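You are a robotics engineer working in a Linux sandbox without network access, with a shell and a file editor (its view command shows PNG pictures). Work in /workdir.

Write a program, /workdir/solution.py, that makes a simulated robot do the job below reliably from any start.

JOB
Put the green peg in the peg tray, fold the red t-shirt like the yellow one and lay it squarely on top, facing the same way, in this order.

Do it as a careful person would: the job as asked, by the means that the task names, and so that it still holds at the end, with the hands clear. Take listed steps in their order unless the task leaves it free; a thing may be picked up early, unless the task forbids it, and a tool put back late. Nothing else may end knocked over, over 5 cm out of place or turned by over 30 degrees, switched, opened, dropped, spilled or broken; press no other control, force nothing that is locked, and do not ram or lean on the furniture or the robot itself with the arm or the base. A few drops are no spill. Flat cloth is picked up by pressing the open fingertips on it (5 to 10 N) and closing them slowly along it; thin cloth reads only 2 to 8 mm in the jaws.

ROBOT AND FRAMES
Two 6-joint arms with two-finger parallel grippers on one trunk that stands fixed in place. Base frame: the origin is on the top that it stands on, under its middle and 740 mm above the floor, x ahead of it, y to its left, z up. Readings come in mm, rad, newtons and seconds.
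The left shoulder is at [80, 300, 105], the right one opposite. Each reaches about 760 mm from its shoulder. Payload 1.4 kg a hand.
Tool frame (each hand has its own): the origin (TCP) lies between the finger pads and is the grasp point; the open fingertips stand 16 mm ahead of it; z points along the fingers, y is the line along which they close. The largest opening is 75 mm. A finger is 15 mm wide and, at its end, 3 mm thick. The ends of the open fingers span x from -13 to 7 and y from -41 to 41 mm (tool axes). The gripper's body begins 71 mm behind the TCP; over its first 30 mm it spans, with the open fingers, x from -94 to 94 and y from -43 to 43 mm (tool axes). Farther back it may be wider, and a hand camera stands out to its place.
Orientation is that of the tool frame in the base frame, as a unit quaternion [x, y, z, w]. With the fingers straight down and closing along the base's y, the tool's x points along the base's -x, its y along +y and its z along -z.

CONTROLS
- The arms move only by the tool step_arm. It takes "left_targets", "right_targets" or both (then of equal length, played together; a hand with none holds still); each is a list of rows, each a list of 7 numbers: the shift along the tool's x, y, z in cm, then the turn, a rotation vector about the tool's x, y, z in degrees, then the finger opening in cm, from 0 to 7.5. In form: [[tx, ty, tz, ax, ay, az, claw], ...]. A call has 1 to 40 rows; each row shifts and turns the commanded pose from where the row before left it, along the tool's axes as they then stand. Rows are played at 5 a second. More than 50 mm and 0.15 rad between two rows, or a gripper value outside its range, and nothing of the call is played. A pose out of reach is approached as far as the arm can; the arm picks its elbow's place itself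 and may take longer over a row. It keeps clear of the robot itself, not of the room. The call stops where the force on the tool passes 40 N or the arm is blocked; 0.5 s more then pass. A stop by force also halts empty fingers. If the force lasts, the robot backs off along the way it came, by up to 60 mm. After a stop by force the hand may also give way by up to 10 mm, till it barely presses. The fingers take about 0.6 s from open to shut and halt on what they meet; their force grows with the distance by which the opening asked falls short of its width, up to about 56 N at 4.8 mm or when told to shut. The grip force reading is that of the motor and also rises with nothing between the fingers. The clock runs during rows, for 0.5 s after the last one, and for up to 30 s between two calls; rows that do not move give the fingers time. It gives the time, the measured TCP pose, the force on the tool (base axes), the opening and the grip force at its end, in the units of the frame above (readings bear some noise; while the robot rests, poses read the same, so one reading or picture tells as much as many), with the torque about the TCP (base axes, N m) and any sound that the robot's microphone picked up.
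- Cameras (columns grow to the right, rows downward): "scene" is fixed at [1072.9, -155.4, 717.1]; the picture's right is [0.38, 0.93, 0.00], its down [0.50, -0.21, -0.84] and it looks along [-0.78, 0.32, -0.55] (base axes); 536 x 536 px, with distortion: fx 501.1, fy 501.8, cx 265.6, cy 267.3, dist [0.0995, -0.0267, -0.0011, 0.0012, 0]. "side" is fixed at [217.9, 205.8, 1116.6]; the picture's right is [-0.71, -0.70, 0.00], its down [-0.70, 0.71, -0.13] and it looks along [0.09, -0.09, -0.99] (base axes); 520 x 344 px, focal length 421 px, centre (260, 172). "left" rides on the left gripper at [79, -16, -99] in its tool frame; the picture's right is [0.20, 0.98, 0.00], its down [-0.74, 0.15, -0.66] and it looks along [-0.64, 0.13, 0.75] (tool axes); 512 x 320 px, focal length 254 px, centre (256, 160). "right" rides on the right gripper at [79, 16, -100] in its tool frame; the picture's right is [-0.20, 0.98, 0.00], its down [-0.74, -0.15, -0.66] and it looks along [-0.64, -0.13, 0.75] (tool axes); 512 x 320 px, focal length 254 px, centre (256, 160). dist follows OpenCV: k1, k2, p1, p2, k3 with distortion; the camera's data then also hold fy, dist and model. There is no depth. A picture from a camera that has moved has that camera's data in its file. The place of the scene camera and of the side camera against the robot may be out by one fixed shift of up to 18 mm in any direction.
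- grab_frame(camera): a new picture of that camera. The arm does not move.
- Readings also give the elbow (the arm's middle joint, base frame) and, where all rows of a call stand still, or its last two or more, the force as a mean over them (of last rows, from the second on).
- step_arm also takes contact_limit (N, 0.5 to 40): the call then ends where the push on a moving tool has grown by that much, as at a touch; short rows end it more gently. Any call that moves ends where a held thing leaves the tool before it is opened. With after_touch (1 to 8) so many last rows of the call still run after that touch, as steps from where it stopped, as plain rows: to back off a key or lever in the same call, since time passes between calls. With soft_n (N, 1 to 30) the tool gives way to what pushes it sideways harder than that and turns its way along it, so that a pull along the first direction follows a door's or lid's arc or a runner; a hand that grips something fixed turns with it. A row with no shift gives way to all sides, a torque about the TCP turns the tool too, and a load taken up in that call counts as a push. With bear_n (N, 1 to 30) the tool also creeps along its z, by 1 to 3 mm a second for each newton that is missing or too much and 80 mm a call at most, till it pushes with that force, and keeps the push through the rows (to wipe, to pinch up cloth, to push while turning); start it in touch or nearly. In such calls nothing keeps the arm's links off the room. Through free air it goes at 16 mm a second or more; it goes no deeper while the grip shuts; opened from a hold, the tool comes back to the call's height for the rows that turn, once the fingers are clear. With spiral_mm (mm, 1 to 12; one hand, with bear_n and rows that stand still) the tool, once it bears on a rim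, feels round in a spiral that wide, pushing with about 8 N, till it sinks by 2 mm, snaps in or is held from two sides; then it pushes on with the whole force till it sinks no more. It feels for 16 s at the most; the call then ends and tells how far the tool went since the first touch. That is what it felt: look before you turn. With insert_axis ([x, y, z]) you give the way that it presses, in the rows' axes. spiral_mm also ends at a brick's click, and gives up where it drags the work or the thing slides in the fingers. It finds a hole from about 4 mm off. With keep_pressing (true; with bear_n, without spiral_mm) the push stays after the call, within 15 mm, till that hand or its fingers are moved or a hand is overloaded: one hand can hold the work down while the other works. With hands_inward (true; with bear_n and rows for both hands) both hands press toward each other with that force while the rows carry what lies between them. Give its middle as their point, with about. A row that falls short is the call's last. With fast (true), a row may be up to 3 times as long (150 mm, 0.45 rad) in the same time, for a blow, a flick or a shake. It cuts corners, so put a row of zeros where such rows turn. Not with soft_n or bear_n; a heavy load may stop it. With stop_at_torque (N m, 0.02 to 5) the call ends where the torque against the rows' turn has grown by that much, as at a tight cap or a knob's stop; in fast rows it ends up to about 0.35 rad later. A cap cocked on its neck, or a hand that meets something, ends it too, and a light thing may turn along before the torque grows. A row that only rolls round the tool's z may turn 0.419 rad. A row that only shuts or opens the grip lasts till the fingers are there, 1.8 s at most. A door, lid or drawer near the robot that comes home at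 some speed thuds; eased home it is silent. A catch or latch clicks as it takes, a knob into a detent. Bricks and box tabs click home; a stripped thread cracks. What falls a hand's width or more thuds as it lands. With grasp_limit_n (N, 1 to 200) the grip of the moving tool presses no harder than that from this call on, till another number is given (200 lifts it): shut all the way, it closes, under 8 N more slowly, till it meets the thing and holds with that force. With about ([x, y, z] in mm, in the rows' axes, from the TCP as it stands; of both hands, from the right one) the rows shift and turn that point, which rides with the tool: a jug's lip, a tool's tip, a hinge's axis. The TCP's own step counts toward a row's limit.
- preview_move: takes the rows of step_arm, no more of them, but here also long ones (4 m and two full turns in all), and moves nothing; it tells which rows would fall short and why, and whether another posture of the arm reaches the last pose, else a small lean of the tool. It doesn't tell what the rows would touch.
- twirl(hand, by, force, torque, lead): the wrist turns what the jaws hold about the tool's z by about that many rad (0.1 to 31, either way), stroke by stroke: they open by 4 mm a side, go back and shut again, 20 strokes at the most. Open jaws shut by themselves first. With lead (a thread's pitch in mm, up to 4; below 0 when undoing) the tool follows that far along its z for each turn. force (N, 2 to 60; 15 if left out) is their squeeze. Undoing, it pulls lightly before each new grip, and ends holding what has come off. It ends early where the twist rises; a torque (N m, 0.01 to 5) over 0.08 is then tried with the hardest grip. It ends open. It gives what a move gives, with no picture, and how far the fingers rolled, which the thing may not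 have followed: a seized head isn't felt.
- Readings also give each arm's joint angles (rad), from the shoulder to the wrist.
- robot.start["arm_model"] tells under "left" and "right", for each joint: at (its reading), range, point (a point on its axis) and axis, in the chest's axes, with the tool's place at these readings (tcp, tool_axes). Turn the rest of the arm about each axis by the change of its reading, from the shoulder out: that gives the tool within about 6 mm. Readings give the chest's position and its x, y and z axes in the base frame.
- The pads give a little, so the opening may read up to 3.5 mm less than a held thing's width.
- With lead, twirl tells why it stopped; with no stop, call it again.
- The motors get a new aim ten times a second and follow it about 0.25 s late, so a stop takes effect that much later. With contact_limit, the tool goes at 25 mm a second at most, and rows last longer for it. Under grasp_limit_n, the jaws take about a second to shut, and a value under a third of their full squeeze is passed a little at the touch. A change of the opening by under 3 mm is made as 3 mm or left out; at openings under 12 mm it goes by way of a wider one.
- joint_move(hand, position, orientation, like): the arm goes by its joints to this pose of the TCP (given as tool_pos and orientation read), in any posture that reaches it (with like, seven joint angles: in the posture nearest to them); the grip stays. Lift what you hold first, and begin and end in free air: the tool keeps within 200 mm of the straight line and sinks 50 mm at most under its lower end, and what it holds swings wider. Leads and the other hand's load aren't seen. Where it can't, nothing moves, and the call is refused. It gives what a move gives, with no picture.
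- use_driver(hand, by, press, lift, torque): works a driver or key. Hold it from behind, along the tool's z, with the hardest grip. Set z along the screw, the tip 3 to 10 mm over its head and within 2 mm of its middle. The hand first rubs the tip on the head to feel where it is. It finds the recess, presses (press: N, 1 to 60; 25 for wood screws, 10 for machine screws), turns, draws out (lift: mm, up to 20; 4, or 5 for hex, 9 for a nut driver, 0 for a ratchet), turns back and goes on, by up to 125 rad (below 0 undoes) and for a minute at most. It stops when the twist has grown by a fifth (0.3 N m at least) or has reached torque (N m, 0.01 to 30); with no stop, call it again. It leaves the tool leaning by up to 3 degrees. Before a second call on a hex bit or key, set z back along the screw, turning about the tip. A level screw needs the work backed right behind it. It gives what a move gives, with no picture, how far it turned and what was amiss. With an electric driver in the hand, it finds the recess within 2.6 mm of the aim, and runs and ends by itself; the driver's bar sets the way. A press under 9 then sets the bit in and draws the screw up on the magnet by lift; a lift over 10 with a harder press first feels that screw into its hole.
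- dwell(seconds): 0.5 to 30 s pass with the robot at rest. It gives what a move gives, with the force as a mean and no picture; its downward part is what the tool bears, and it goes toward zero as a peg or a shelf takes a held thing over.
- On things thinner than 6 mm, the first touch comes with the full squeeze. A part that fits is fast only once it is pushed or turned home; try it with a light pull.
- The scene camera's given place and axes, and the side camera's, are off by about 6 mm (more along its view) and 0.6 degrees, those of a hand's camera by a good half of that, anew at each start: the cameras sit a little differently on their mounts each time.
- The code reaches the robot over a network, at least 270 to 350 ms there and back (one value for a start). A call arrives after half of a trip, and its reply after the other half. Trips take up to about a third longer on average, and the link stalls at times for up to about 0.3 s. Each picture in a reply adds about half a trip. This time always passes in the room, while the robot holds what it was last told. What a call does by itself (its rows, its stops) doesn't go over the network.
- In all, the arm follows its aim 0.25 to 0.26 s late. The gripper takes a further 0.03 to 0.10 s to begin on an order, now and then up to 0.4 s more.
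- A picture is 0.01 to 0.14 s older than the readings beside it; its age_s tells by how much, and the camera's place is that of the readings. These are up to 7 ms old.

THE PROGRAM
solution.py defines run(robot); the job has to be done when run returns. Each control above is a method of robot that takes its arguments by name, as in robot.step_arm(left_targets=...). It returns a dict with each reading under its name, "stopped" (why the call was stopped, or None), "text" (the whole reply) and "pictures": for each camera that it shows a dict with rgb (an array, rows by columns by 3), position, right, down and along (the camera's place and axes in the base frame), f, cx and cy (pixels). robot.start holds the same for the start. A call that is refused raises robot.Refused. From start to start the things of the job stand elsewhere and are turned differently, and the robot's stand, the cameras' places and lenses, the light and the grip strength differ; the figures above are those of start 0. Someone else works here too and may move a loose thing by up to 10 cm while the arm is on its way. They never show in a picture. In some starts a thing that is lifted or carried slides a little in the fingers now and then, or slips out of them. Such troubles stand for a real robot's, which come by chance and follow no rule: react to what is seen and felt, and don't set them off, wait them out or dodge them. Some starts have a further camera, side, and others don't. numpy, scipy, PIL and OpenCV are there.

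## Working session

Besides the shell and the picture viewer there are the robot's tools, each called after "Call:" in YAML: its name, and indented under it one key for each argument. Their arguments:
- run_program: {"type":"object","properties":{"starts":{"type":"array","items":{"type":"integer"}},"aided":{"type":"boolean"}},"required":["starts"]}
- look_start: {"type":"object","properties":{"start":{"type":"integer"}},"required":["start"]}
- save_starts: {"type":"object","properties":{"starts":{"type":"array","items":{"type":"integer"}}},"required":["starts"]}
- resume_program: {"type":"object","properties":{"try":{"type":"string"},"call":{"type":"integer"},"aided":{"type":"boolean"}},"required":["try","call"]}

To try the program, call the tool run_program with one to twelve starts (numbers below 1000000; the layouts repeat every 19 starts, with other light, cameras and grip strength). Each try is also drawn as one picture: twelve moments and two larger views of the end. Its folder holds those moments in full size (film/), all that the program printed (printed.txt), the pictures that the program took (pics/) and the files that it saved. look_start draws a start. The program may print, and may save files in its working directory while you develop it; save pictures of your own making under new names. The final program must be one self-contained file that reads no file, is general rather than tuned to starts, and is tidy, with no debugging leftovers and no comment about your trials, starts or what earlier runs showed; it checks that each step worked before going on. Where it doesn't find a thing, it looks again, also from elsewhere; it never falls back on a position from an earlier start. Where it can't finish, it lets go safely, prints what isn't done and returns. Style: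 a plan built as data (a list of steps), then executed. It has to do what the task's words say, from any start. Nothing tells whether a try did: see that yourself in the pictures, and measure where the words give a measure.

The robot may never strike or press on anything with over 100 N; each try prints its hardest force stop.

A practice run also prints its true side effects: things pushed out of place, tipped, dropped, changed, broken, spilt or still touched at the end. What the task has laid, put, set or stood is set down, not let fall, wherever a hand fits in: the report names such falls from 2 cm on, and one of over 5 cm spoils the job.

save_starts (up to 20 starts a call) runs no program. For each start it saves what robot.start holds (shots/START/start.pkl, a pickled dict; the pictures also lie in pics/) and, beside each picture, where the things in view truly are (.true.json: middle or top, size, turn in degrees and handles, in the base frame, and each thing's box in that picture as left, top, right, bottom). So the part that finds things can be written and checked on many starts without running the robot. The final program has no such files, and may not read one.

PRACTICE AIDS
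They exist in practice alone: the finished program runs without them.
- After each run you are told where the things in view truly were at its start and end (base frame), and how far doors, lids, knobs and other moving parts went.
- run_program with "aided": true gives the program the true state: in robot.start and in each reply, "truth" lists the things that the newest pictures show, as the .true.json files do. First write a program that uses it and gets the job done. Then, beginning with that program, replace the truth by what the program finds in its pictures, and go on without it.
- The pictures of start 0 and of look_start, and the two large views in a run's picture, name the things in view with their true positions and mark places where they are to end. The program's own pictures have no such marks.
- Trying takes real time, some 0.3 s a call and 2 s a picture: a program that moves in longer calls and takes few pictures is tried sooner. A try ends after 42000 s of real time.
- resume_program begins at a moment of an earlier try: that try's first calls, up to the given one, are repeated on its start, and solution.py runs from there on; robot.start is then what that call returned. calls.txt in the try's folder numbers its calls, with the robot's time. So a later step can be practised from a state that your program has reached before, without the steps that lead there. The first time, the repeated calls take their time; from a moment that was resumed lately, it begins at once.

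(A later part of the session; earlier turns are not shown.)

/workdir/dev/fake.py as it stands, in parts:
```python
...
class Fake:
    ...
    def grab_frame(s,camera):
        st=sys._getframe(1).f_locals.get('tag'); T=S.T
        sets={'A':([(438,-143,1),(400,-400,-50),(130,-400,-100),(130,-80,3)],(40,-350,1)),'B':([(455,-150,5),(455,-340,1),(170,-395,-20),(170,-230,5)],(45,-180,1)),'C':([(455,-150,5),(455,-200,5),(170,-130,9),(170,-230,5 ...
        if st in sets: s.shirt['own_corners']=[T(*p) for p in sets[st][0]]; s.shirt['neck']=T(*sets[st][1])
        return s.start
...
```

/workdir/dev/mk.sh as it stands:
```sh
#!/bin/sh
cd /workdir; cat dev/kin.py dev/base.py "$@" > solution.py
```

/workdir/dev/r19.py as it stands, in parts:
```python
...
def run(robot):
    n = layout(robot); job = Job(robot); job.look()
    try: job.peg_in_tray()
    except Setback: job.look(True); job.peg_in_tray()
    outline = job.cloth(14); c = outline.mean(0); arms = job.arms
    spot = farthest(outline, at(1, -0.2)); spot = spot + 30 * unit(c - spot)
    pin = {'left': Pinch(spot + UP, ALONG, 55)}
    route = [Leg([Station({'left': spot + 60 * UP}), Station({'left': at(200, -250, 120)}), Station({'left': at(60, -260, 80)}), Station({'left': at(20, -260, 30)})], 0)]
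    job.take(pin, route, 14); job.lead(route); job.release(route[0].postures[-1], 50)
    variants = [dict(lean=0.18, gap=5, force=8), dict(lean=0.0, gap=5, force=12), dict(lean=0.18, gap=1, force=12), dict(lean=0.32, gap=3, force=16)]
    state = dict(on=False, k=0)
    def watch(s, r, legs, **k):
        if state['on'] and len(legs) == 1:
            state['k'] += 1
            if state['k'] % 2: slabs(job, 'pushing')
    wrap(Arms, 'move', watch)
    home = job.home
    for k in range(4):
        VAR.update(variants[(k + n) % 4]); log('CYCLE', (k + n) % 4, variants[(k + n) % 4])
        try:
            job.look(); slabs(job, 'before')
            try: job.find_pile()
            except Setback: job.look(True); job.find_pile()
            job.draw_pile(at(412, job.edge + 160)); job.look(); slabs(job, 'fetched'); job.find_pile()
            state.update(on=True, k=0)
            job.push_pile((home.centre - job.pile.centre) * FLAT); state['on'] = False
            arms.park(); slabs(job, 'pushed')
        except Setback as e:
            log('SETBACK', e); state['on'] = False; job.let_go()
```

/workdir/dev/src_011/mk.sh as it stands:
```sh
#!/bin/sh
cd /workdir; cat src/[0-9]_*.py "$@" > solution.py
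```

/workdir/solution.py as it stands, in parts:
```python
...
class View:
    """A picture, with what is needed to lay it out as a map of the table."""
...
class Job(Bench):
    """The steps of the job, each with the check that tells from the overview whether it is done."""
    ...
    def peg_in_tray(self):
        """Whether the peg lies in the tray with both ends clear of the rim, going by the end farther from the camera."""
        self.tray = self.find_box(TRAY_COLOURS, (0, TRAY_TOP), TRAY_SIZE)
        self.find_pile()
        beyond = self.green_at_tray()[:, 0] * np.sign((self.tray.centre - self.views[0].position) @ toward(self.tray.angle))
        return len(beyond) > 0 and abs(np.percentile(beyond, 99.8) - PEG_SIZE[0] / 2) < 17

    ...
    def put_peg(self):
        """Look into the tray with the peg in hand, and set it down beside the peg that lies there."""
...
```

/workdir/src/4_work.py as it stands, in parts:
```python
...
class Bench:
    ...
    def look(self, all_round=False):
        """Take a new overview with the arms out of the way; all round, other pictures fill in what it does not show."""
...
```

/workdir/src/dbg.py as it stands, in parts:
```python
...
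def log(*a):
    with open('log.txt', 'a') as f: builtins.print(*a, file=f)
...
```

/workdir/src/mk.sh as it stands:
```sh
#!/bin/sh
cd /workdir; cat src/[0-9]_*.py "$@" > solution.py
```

View /workdir/runs/043_start583/film.png

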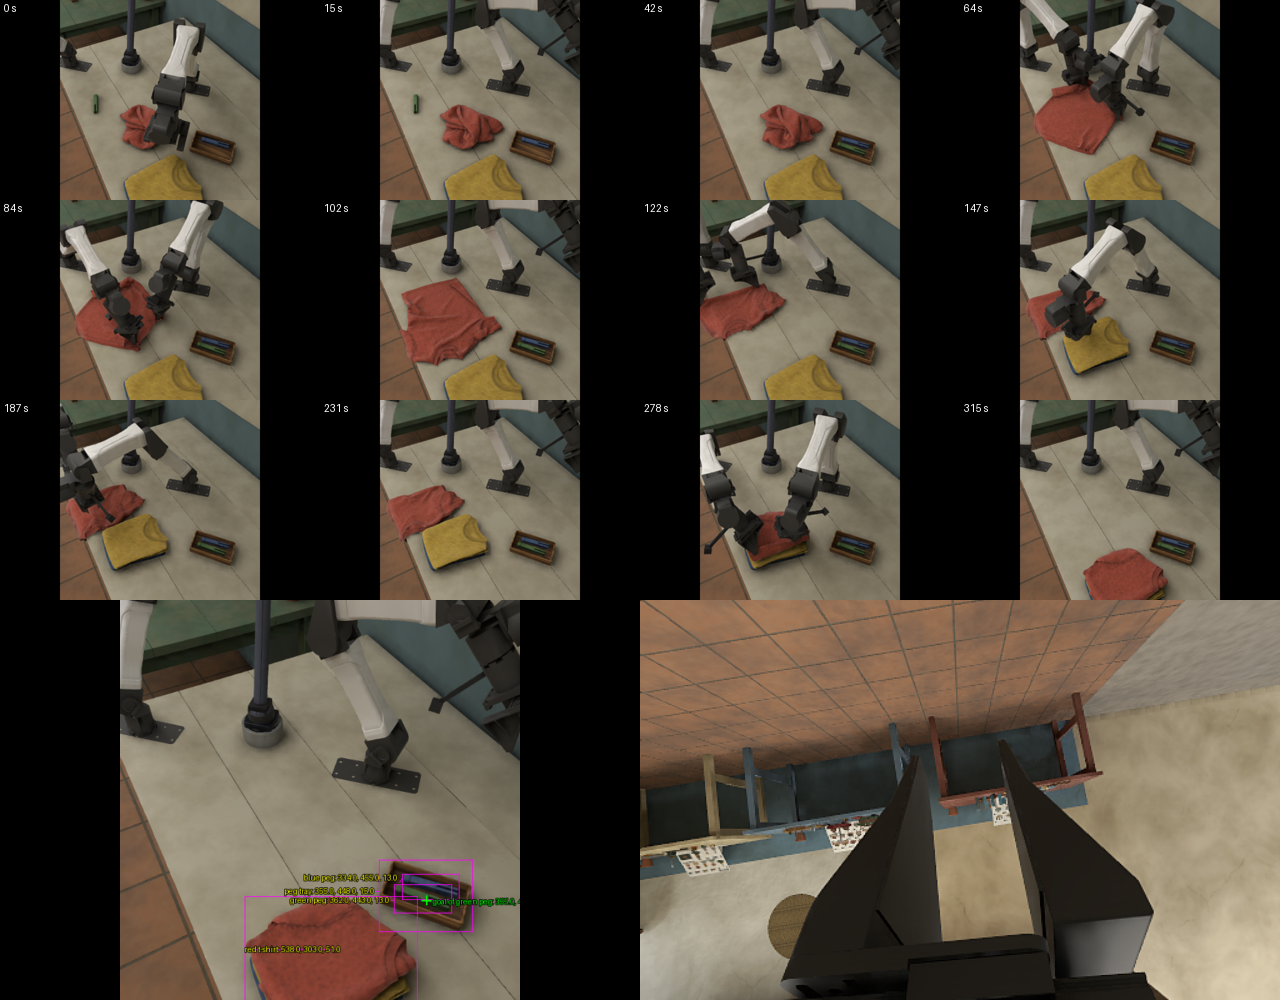

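View /workdir/runs/043_start580/film.png

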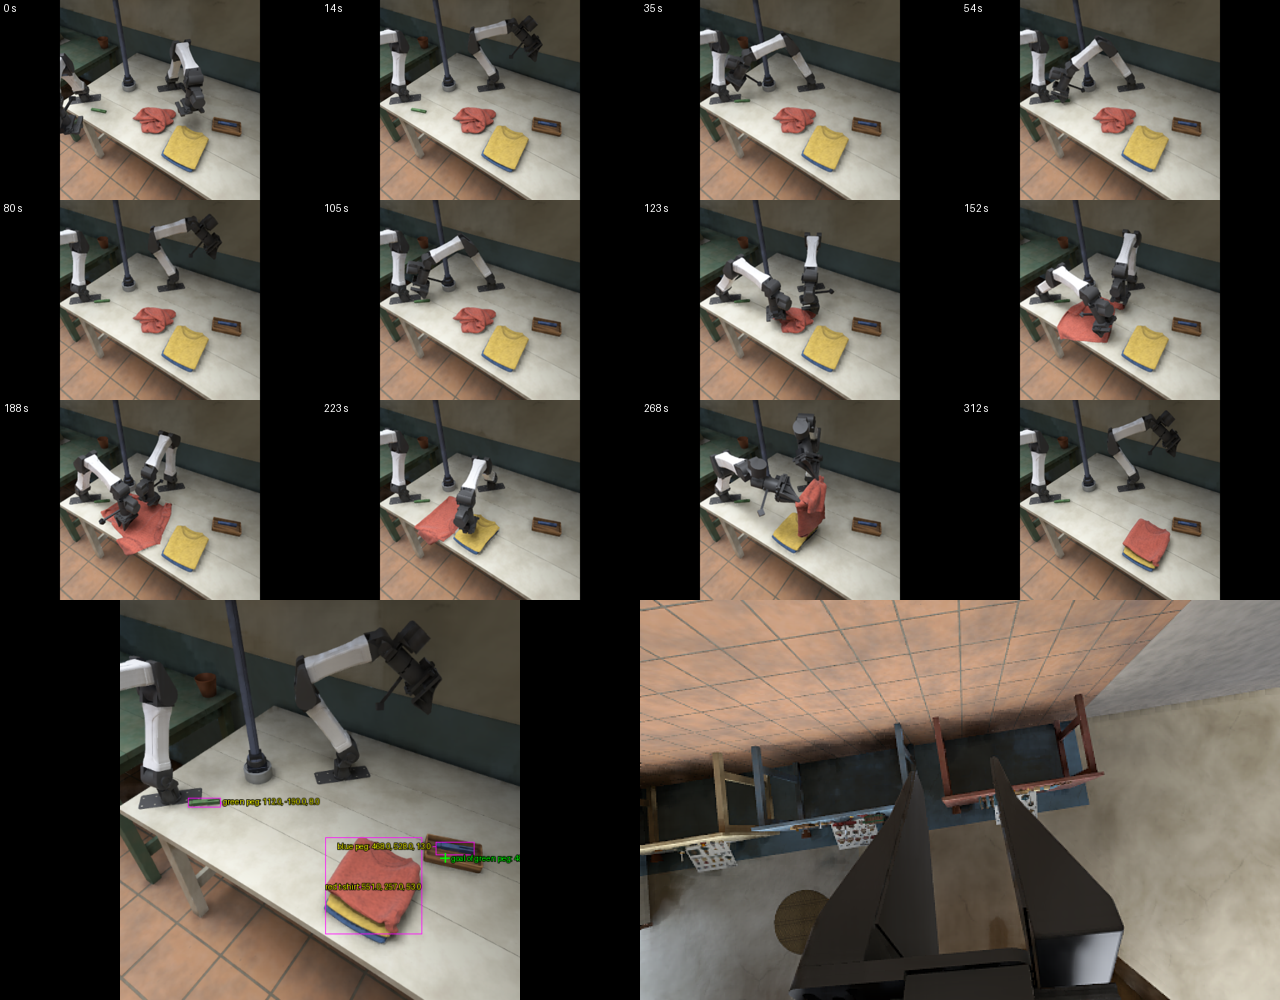

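View /workdir/runs/043_start576/film.png

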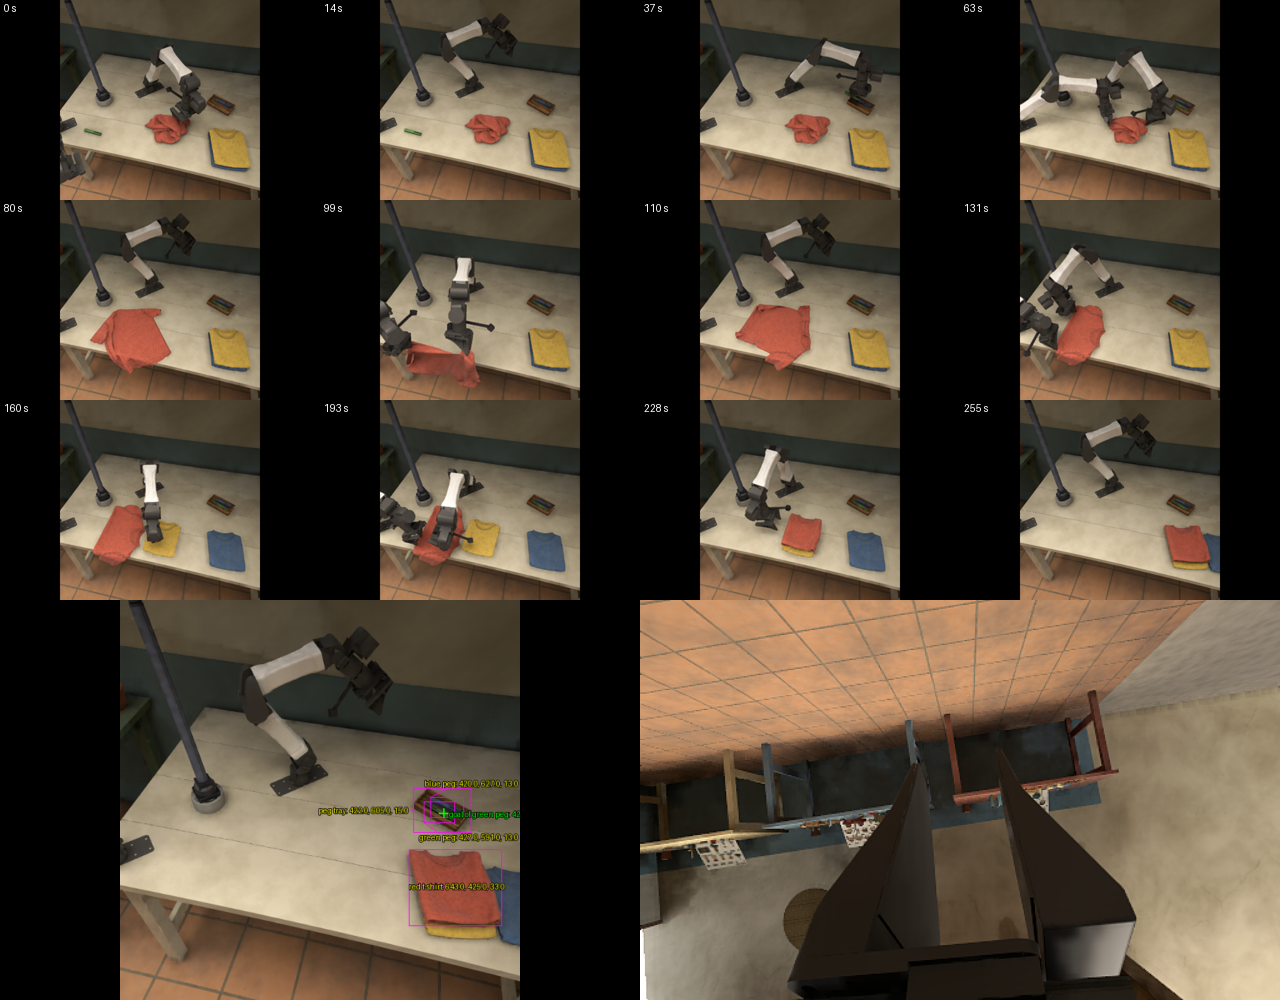

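```bash
cd /workdir
sed -n 22,260p src/1_kin.py
```

```text
def at(x, y, z=0.0):
    return np.array([x, y, z], float)


def length(vector):
    return float(np.linalg.norm(vector))


def unit(vector):
    return vector / max(length(vector), 1e-9)


def toward(angle):
    return at(math.cos(angle), math.sin(angle))


def bearing(vector):
    return math.atan2(vector[1], vector[0])


def left_of(vector):
    return at(-vector[1], vector[0])


def turned(angle):
    return np.column_stack([toward(angle), left_of(toward(angle)), UP])


def wrapped(angle, period=2 * math.pi):
    return (angle + period / 2) % period - period / 2


# -------------------------------------------------------------------------------- kinematics

HANDS = ("left", "right")
MOUNT_ANGLE = math.pi / 4
TO_TABLE = turned(-MOUNT_ANGLE)
FOOT = {"left": TO_TABLE @ at(60, 300), "right": TO_TABLE @ at(60, -300)}
POLE = unit(TO_TABLE @ at(-0.28, 0, 1))
TIP = at(-3, 0, 16)
SHOULDER_OUT, SHOULDER_UP, UPPER_ARM, FOREARM, FOREARM_BEND = 20.0, 105.0, 264.0, 252.2, 0.2402
WRIST, HAND, CRANK = 74.0, 166.3 + TIP[2], 44.0 + TIP[0]
LOW = np.array([-2.5 - MOUNT_ANGLE, -1.53, 0.30, -1.535, -1.535, -2.059])
HIGH = np.array([2.5 - MOUNT_ANGLE, 2.05, 3.05, 1.535, 1.535, 2.059])
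SPARE = np.array([0.1, 0.1, 0.1, 0.1, 0.1, 0.06])
PARKED = {"left": np.array([0.55, -0.55, 1.9, 1.0, 0, 0]), "right": np.array([-1.45, -0.45, 1.8, 1.0, 0, 0])}
OVER_FLOOR = {"left": np.array([-1.7, 0.98, 0.75, 1.05, 0.7, 1.8]), "right": np.array([-0.9, 0.35, 1.35, 1.35, 0, 0])}

# Balls that cover a hand (tool axes) and, after them, the links behind it.
HAND_BALLS = np.array([[79, 0, -99], [30, 0, -120], [-44, 0, -105], [-70, 0, -88], [-20, 0, -45], [-44, 0, -166]]) - TIP
RADII = np.array([24, 18, 50, 40, 28, 45, 40, 48, 40, 42, 45, 55, 45.0])


def chain(hand, joints):
    """Fingertip places, tool axes and covering balls for rows of (pan, shoulder, elbow, pitch, yaw, roll)."""
    pan, lift, bend, pitch, yaw, roll = np.atleast_2d(joints).T[:, :, None]
    out, side = np.cos(pan) * ALONG + np.sin(pan) * INWARD, np.cos(pan) * INWARD - np.sin(pan) * ALONG

    def ray(angle):
        return np.sin(angle) * out + np.cos(angle) * UP

    shoulder = FOOT[hand] + SHOULDER_UP * UP + SHOULDER_OUT * out
    elbow = shoulder + UPPER_ARM * ray(lift)
    wrist = elbow + FOREARM * ray(lift + bend - FOREARM_BEND)
    link, belly = ray(lift + bend + pitch), ray(lift + bend + pitch + math.pi / 2)
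    knuckle = wrist + WRIST * link
    z, flank = np.cos(yaw) * link + np.sin(yaw) * side, np.cos(yaw) * side - np.sin(yaw) * link
    x, y = np.cos(roll) * belly + np.sin(roll) * flank, np.cos(roll) * flank - np.sin(roll) * belly
    tips, axes = knuckle + HAND * z + CRANK * x, np.stack([x, y, z], 2)
    links = [knuckle - 55 * belly, wrist, wrist - 35 * belly, (2 * wrist + elbow) / 3, (wrist + 2 * elbow) / 3,
             elbow, (elbow + shoulder) / 2]
    balls = np.concatenate([tips[:, None] + np.einsum("nij,kj->nki", axes, HAND_BALLS), np.stack(links, 1)], 1)
    return tips, axes, balls


def pose_of(hand, joints):
    tips, axes, _ = chain(hand, joints)
    return tips[0], axes[0]


def reach_with(hand, tip, wrists):
    """Joints that bring the fingertips to tip with each row of (slope, yaw, roll), and the spans they need."""
    slope, yaw, roll = wrists.T
    ahead = WRIST + HAND * np.cos(yaw) - CRANK * np.sin(roll) * np.sin(yaw)
    aside = HAND * np.sin(yaw) + CRANK * np.sin(roll) * np.cos(yaw)
    offset = (tip - FOOT[hand]) * FLAT
    swing = np.arcsin(np.clip(aside / max(length(offset), 1.0), -0.99, 0.99))
    out = length(offset) * np.cos(swing) - SHOULDER_OUT - ahead * np.sin(slope) - CRANK * np.cos(roll) * np.cos(slope)
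    up = tip[2] - SHOULDER_UP - ahead * np.cos(slope) + CRANK * np.cos(roll) * np.sin(slope)
    span = np.hypot(out, up)
    cosine = np.clip((span ** 2 - UPPER_ARM ** 2 - FOREARM ** 2) / (2 * UPPER_ARM * FOREARM), -0.999, 0.9999)
    bend = np.arccos(cosine) + FOREARM_BEND
    lift = np.arctan2(out, up) - np.arctan2(FOREARM * np.sqrt(1 - cosine ** 2), UPPER_ARM + FOREARM * cosine)
    return np.stack([bearing(offset) - swing, lift, bend, slope - lift - bend, yaw, roll], 1), span


def joints_for(hand, tip, axes):
    x, _, z = axes.T
    out = unit((tip - HAND * z - CRANK * x - FOOT[hand]) * FLAT)
    slope = wrapped(math.atan2(z @ out, z[2]) - 2.5) + 2.5
    belly = math.cos(slope) * out - math.sin(slope) * UP
    yaw = math.asin(np.clip(z @ left_of(out), -1, 1))
    roll = math.atan2(x @ np.cross(z, belly), x @ belly)
    return reach_with(hand, tip, np.array([[slope, yaw, roll]]))[0][0]


# A hand's goal: where its fingertips go, and wishes (line in the tool, its direction, weight) for its attitude.
Goal = namedtuple("Goal", "tip wishes")
CLOSING, FINGERS = np.eye(3)[1:]


def gripping(tip, closing, pointing=-UP):
    """The goal with the fingers pointing that way and both fingertips level on the line of closing."""
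    return Goal(tip, [(CLOSING, closing, at(4, 4, 30)), (FINGERS, unit(pointing), 2.0)])


def excess(values, softness):
    """The values' positive parts, with the kink at zero rounded off."""
    return softness * np.logaddexp(0, values / softness)


class Planner:
    """Finds postures that meet the hands' goals, clear of the robot itself and of the boxes on the table.

    Postures hold the joints' true angles: their readings plus the arm's offsets.
    """

    def __init__(self):
        self.boxes, self.offsets = [], {hand: np.zeros(6) for hand in HANDS}

    def strain(self, hand, goal, wrists):
        """How far each candidate wrist misses the wishes, the joint ranges and the room it needs; and its balls."""
        joints, span = reach_with(hand, goal.tip, wrists)
        readings = joints - self.offsets[hand]
        axes, balls = chain(hand, joints)[1], chain(hand, readings)[2]
        terms = [weight * (axes @ line - direction) for line, direction, weight in goal.wishes]
        terms.append(0.6 * excess(span - 499, 1.2)[:, None])
        terms.append(60 * excess(np.maximum(LOW + SPARE - readings, readings - HIGH + SPARE), 0.008))
        girth = np.interp(balls[:, :, 2], (130, 190), (78, 62))
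        overlaps = [RADII + 5 - balls[:, :, 2], RADII + girth - np.linalg.norm(np.cross(balls, POLE), axis=2)]
        for other, foot in FOOT.items():
            count = 6 if other == hand else 9
            overlaps.append(RADII[:count] + 82 - np.linalg.norm((balls[:, :count] - foot) * FLAT, axis=2))
        for box in self.boxes:
            local = (balls[:, :9] - box.centre * FLAT) @ turned(box.angle)
            outside = np.abs(local) - at(*np.divide(box.size, 2), box.centre[2])
            overlaps.append(RADII[:9] + 5 - np.linalg.norm(np.maximum(0, outside), axis=2))
        return np.concatenate(terms + [0.3 * excess(overlap, 1.2) for overlap in overlaps], 1), balls

    def solve(self, goals, start, idle=None, keep=0.25):
        """The posture near start that best meets the hands' goals, and its remaining strain."""
        first = np.concatenate([[start[hand][1:4].sum(), *start[hand][4:]] for hand in goals])
        count = len(first)
        resting = [chain(hand, joints - self.offsets[hand])[2] for hand, joints in (idle or {}).items()]

        def residuals(wrists):
            terms, bodies = [keep * (wrists - first)], list(resting)
            for index, (hand, goal) in enumerate(goals.items()):
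                term, balls = self.strain(hand, goal, wrists[:, 3 * index:3 * index + 3])
                terms.append(term)
                bodies.append(balls)
            if len(bodies) == 2:
                gaps = np.linalg.norm(bodies[0][:, :, None] - bodies[1][:, None], axis=3) - RADII[:, None] - RADII
                terms.append(0.15 * excess(34 - gaps, 2.0).reshape(len(wrists), -1))
            return np.concatenate(terms, 1)

        wrists, probes = first, np.vstack([np.zeros(count), 1e-5 * np.eye(count)])
        for _ in range(40):
            rows = residuals(wrists + probes)
            slopes = (rows[1:] - rows[0]) / 1e-5
            steps = [np.linalg.solve(slopes @ slopes.T + damping * np.eye(count), slopes @ rows[0]) for damping in (0.3, 10, 300)]
            trials = np.array([wrists] + [wrists - part * step * min(1, 0.3 / (np.abs(step).max() + 1e-9))
                                          for step in steps for part in (1, 0.4, 0.1)])
            costs = (residuals(trials) ** 2).sum(1)
            wrists = trials[costs.argmin()]
            if costs.min() > costs[0] - 1e-3:
                break
        posture = {hand: reach_with(hand, goal.tip, wrists[None, 3 * index:3 * index + 3])[0][0]
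                   for index, (hand, goal) in enumerate(goals.items())}
        return posture, float((residuals(wrists[None])[0, count:] ** 2).sum())

    def solve_afresh(self, hand, goal):
        """One arm's best joints for a goal, from whichever way round the wrist gets there."""
        slope = 2.9 - max(0.0, goal.tip[2] - 100) / 250
        seeds = reach_with(hand, goal.tip, np.array([[slope, 0, roll] for roll in (-1.4, 0, 1.4)]))[0]
        return min((self.solve({hand: goal}, {hand: seed}, keep=0.02) for seed in seeds), key=lambda found: found[1])[0][hand]
```

```bash
cd /workdir && cat > dev/r44.py <<'E'


def run(robot):
    job = Job(robot); job.arms.offsets = job.arms.offsets
    job.get_bearings = lambda: None
    job.look(); job.peg_in_tray()
    try: job.put_peg()
    except Setback as e: log('SETBACK', e, job.arms.reading['text'][-700:])
E
cat > /tmp/w.py <<'E'
E
sed -i 's/self.whites = {camera: View(camera, picture, self.arms).white/&/' src/4_work.py; cat > dev/resume.py <<'E'


class Resumed:
    """a robot whose start has all the pictures"""
    def __init__(s, robot):
        s.__dict__['r'] = robot; pics = {}
        for c in ('scene', 'side', 'left', 'right'):
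            rep = robot.grab_frame(camera=c); pics[c] = rep['pictures'][c]
        s.__dict__['start'] = dict(rep, pictures=pics)
    def __getattr__(s, n): return getattr(s.r, n)
E
sed -i 's/job = Job(robot);/job = Job(Resumed(robot));/' dev/r44.py; src/mk.sh src/dbg.py dev/resume.py dev/r44.py
```

```text
(no output)
```

Call:
resume_program:
  try: "043_start580"
  call: 19
  aided: true

```text
start 580: the program crashed; ended at 43 s after 4 calls; force stops 0; side effects: none; picture: runs/044_start580/film.png
truly, at the start (base frame, mm): green peg middle [196.0, -209.0, 8.0], turned 64.0 degrees; peg tray top [485.0, 513.0, 5.0], turned 62.0 degrees; red t-shirt middle [347.0, 131.0, 26.0], its own corners (two of the hem, then the upper outer ends) [[336.0, 147.0, 1.0], [332.0, 80.0, 1.0], [330.0, 38.0, 5.0], [334.0, 229.0, 1.0]], the middle of its top edge [283.0, 36.0, 1.0], 24% lying open; folded yellow t-shirt middle [562.0, 252.0, 31.0], turned 49.0 degrees; folded blue t-shirt middle [558.0, 249.0, 10.0], turned 47.0 degrees; peg tray middle [485.0, 513.0, 15.0], turned 62.0 degrees; blue peg middle [468.0, 528.0, 13.0], turned 65.0 degrees
truly, at the end (base frame, mm): green peg middle [110.0, -189.0, 8.0], turned 83.0 degrees; peg tray top [485.0, 513.0, 5.0], turned 62.0 degrees; red t-shirt middle [347.0, 131.0, 26.0], its own corners (two of the hem, then the upper outer ends) [[336.0, 147.0, 1.0], [332.0, 80.0, 1.0], [330.0, 38.0, 5.0], [334.0, 229.0, 1.0]], the middle of its top edge [283.0, 36.0, 1.0], 24% lying open; blue peg middle [468.0, 528.0, 13.0], turned 65.0 degrees
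Traceback (most recent call last):
  File "solution.py", line 1441, in run
    job = Job(Resumed(robot)); job.arms.offsets = job.arms.offsets
  File "solution.py", line 949, in __init__
    super().__init__(robot)
    ~~~~~~~~~~~~~~~~^^^^^^^
  File "solution.py", line 694, in __init__
    self.robot, self.arms = robot, Arms(robot)
                                   ~~~~^^^^^^^
  File "solution.py", line 280, in __init__
    self.aim = {hand: self.read_pose(hand) for hand in HANDS}
                      ~~~~~~~~~~~~~~^^^^^^
  File "solution.py", line 285, in read_pose
    axes = TO_TABLE @ Rotation.from_quat(self.reading[hand + "_orientation"]).as_matrix()
                                         ~~~~~~~~~~~~^^^^^^^^^^^^^^^^^^^^^^^
KeyError: 'left_orientation'
```

```bash
cd /workdir; ls; ls src dev | head -150; wc -l src/*
```

```text
dev
pics
runs
shots
solution.py
src
start0
dev:
a.png
along.py
balls.pkl
base.py
blue.py
bstats.py
cfg.py
chk1.py
col.pkl
col.py
colv.py
cues.py
e1.py
e2.py
e3.py
e32.py
e33.py
e34.py
e35.py
e36.py
e37.py
e38.py
e39.py
e4.py
ed.py
endv.py
facing.py
fake.py
fake2.py
fake3.py
fin.py
fin2.py
fit2.py
fit3.py
fit4.py
fitcol.py
fitj.py
hang.py
kin.py
last.py
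laypath.py
laypinch.py
linetab.py
m_scene_0.png
m_scene_1.png
m_scene_2.png
m_side_0.png
m_side_1.png
m_side_2.png
misstab.py
mk.sh
mont.py
mot0.py
o.png
o0.png
o1.png
o2.png
o5.png
opt0.py
ortho.py
pinchstats.py
pre.py
r10.py
r11.py
r12.py
r13.py
r14.py
r15.py
r16.py
r17.py
r19.py
r20.py
r21.py
r23.py
r25.py
r27.py
r28.py
r29.py
r31.py
r33.py
r35.py
r36.py
r37.py
r38.py
r39.py
r39a.py
r39b.py
r44.py
rep.py
resume.py
s1.py
seq.py
show.py
slip.py
sol_019.py
solution_042.py
solution_043.py
src_011
src_012
src_013
src_014
src_015
src_016
src_017
src_019
src_020
src_021
src_022
src_023
src_024
src_026
src_031
src_032
src_033
src_034
src_035
src_038
src_042
src_043
t1.py
t10.py
t11.py
t12.py
t13.py
t14.py
t15.py
t16.py
t17.py
t18.py
t19.py
t2.py
t20.py
t21.py
t22.py
t23.py
t24.py
t25.pkl
t25.py
t26.py
t27.py
t28.py
t29.py
t3.py
t30.py
t31.py
t32.txt
t33.py
t34.py
  209 src/1_kin.py
  196 src/2_arms.py
  248 src/3_see.py
  253 src/4_work.py
  431 src/5_job.py
   90 src/dbg.py
    2 src/mk.sh
    4 src/run.py
 1433 total
```

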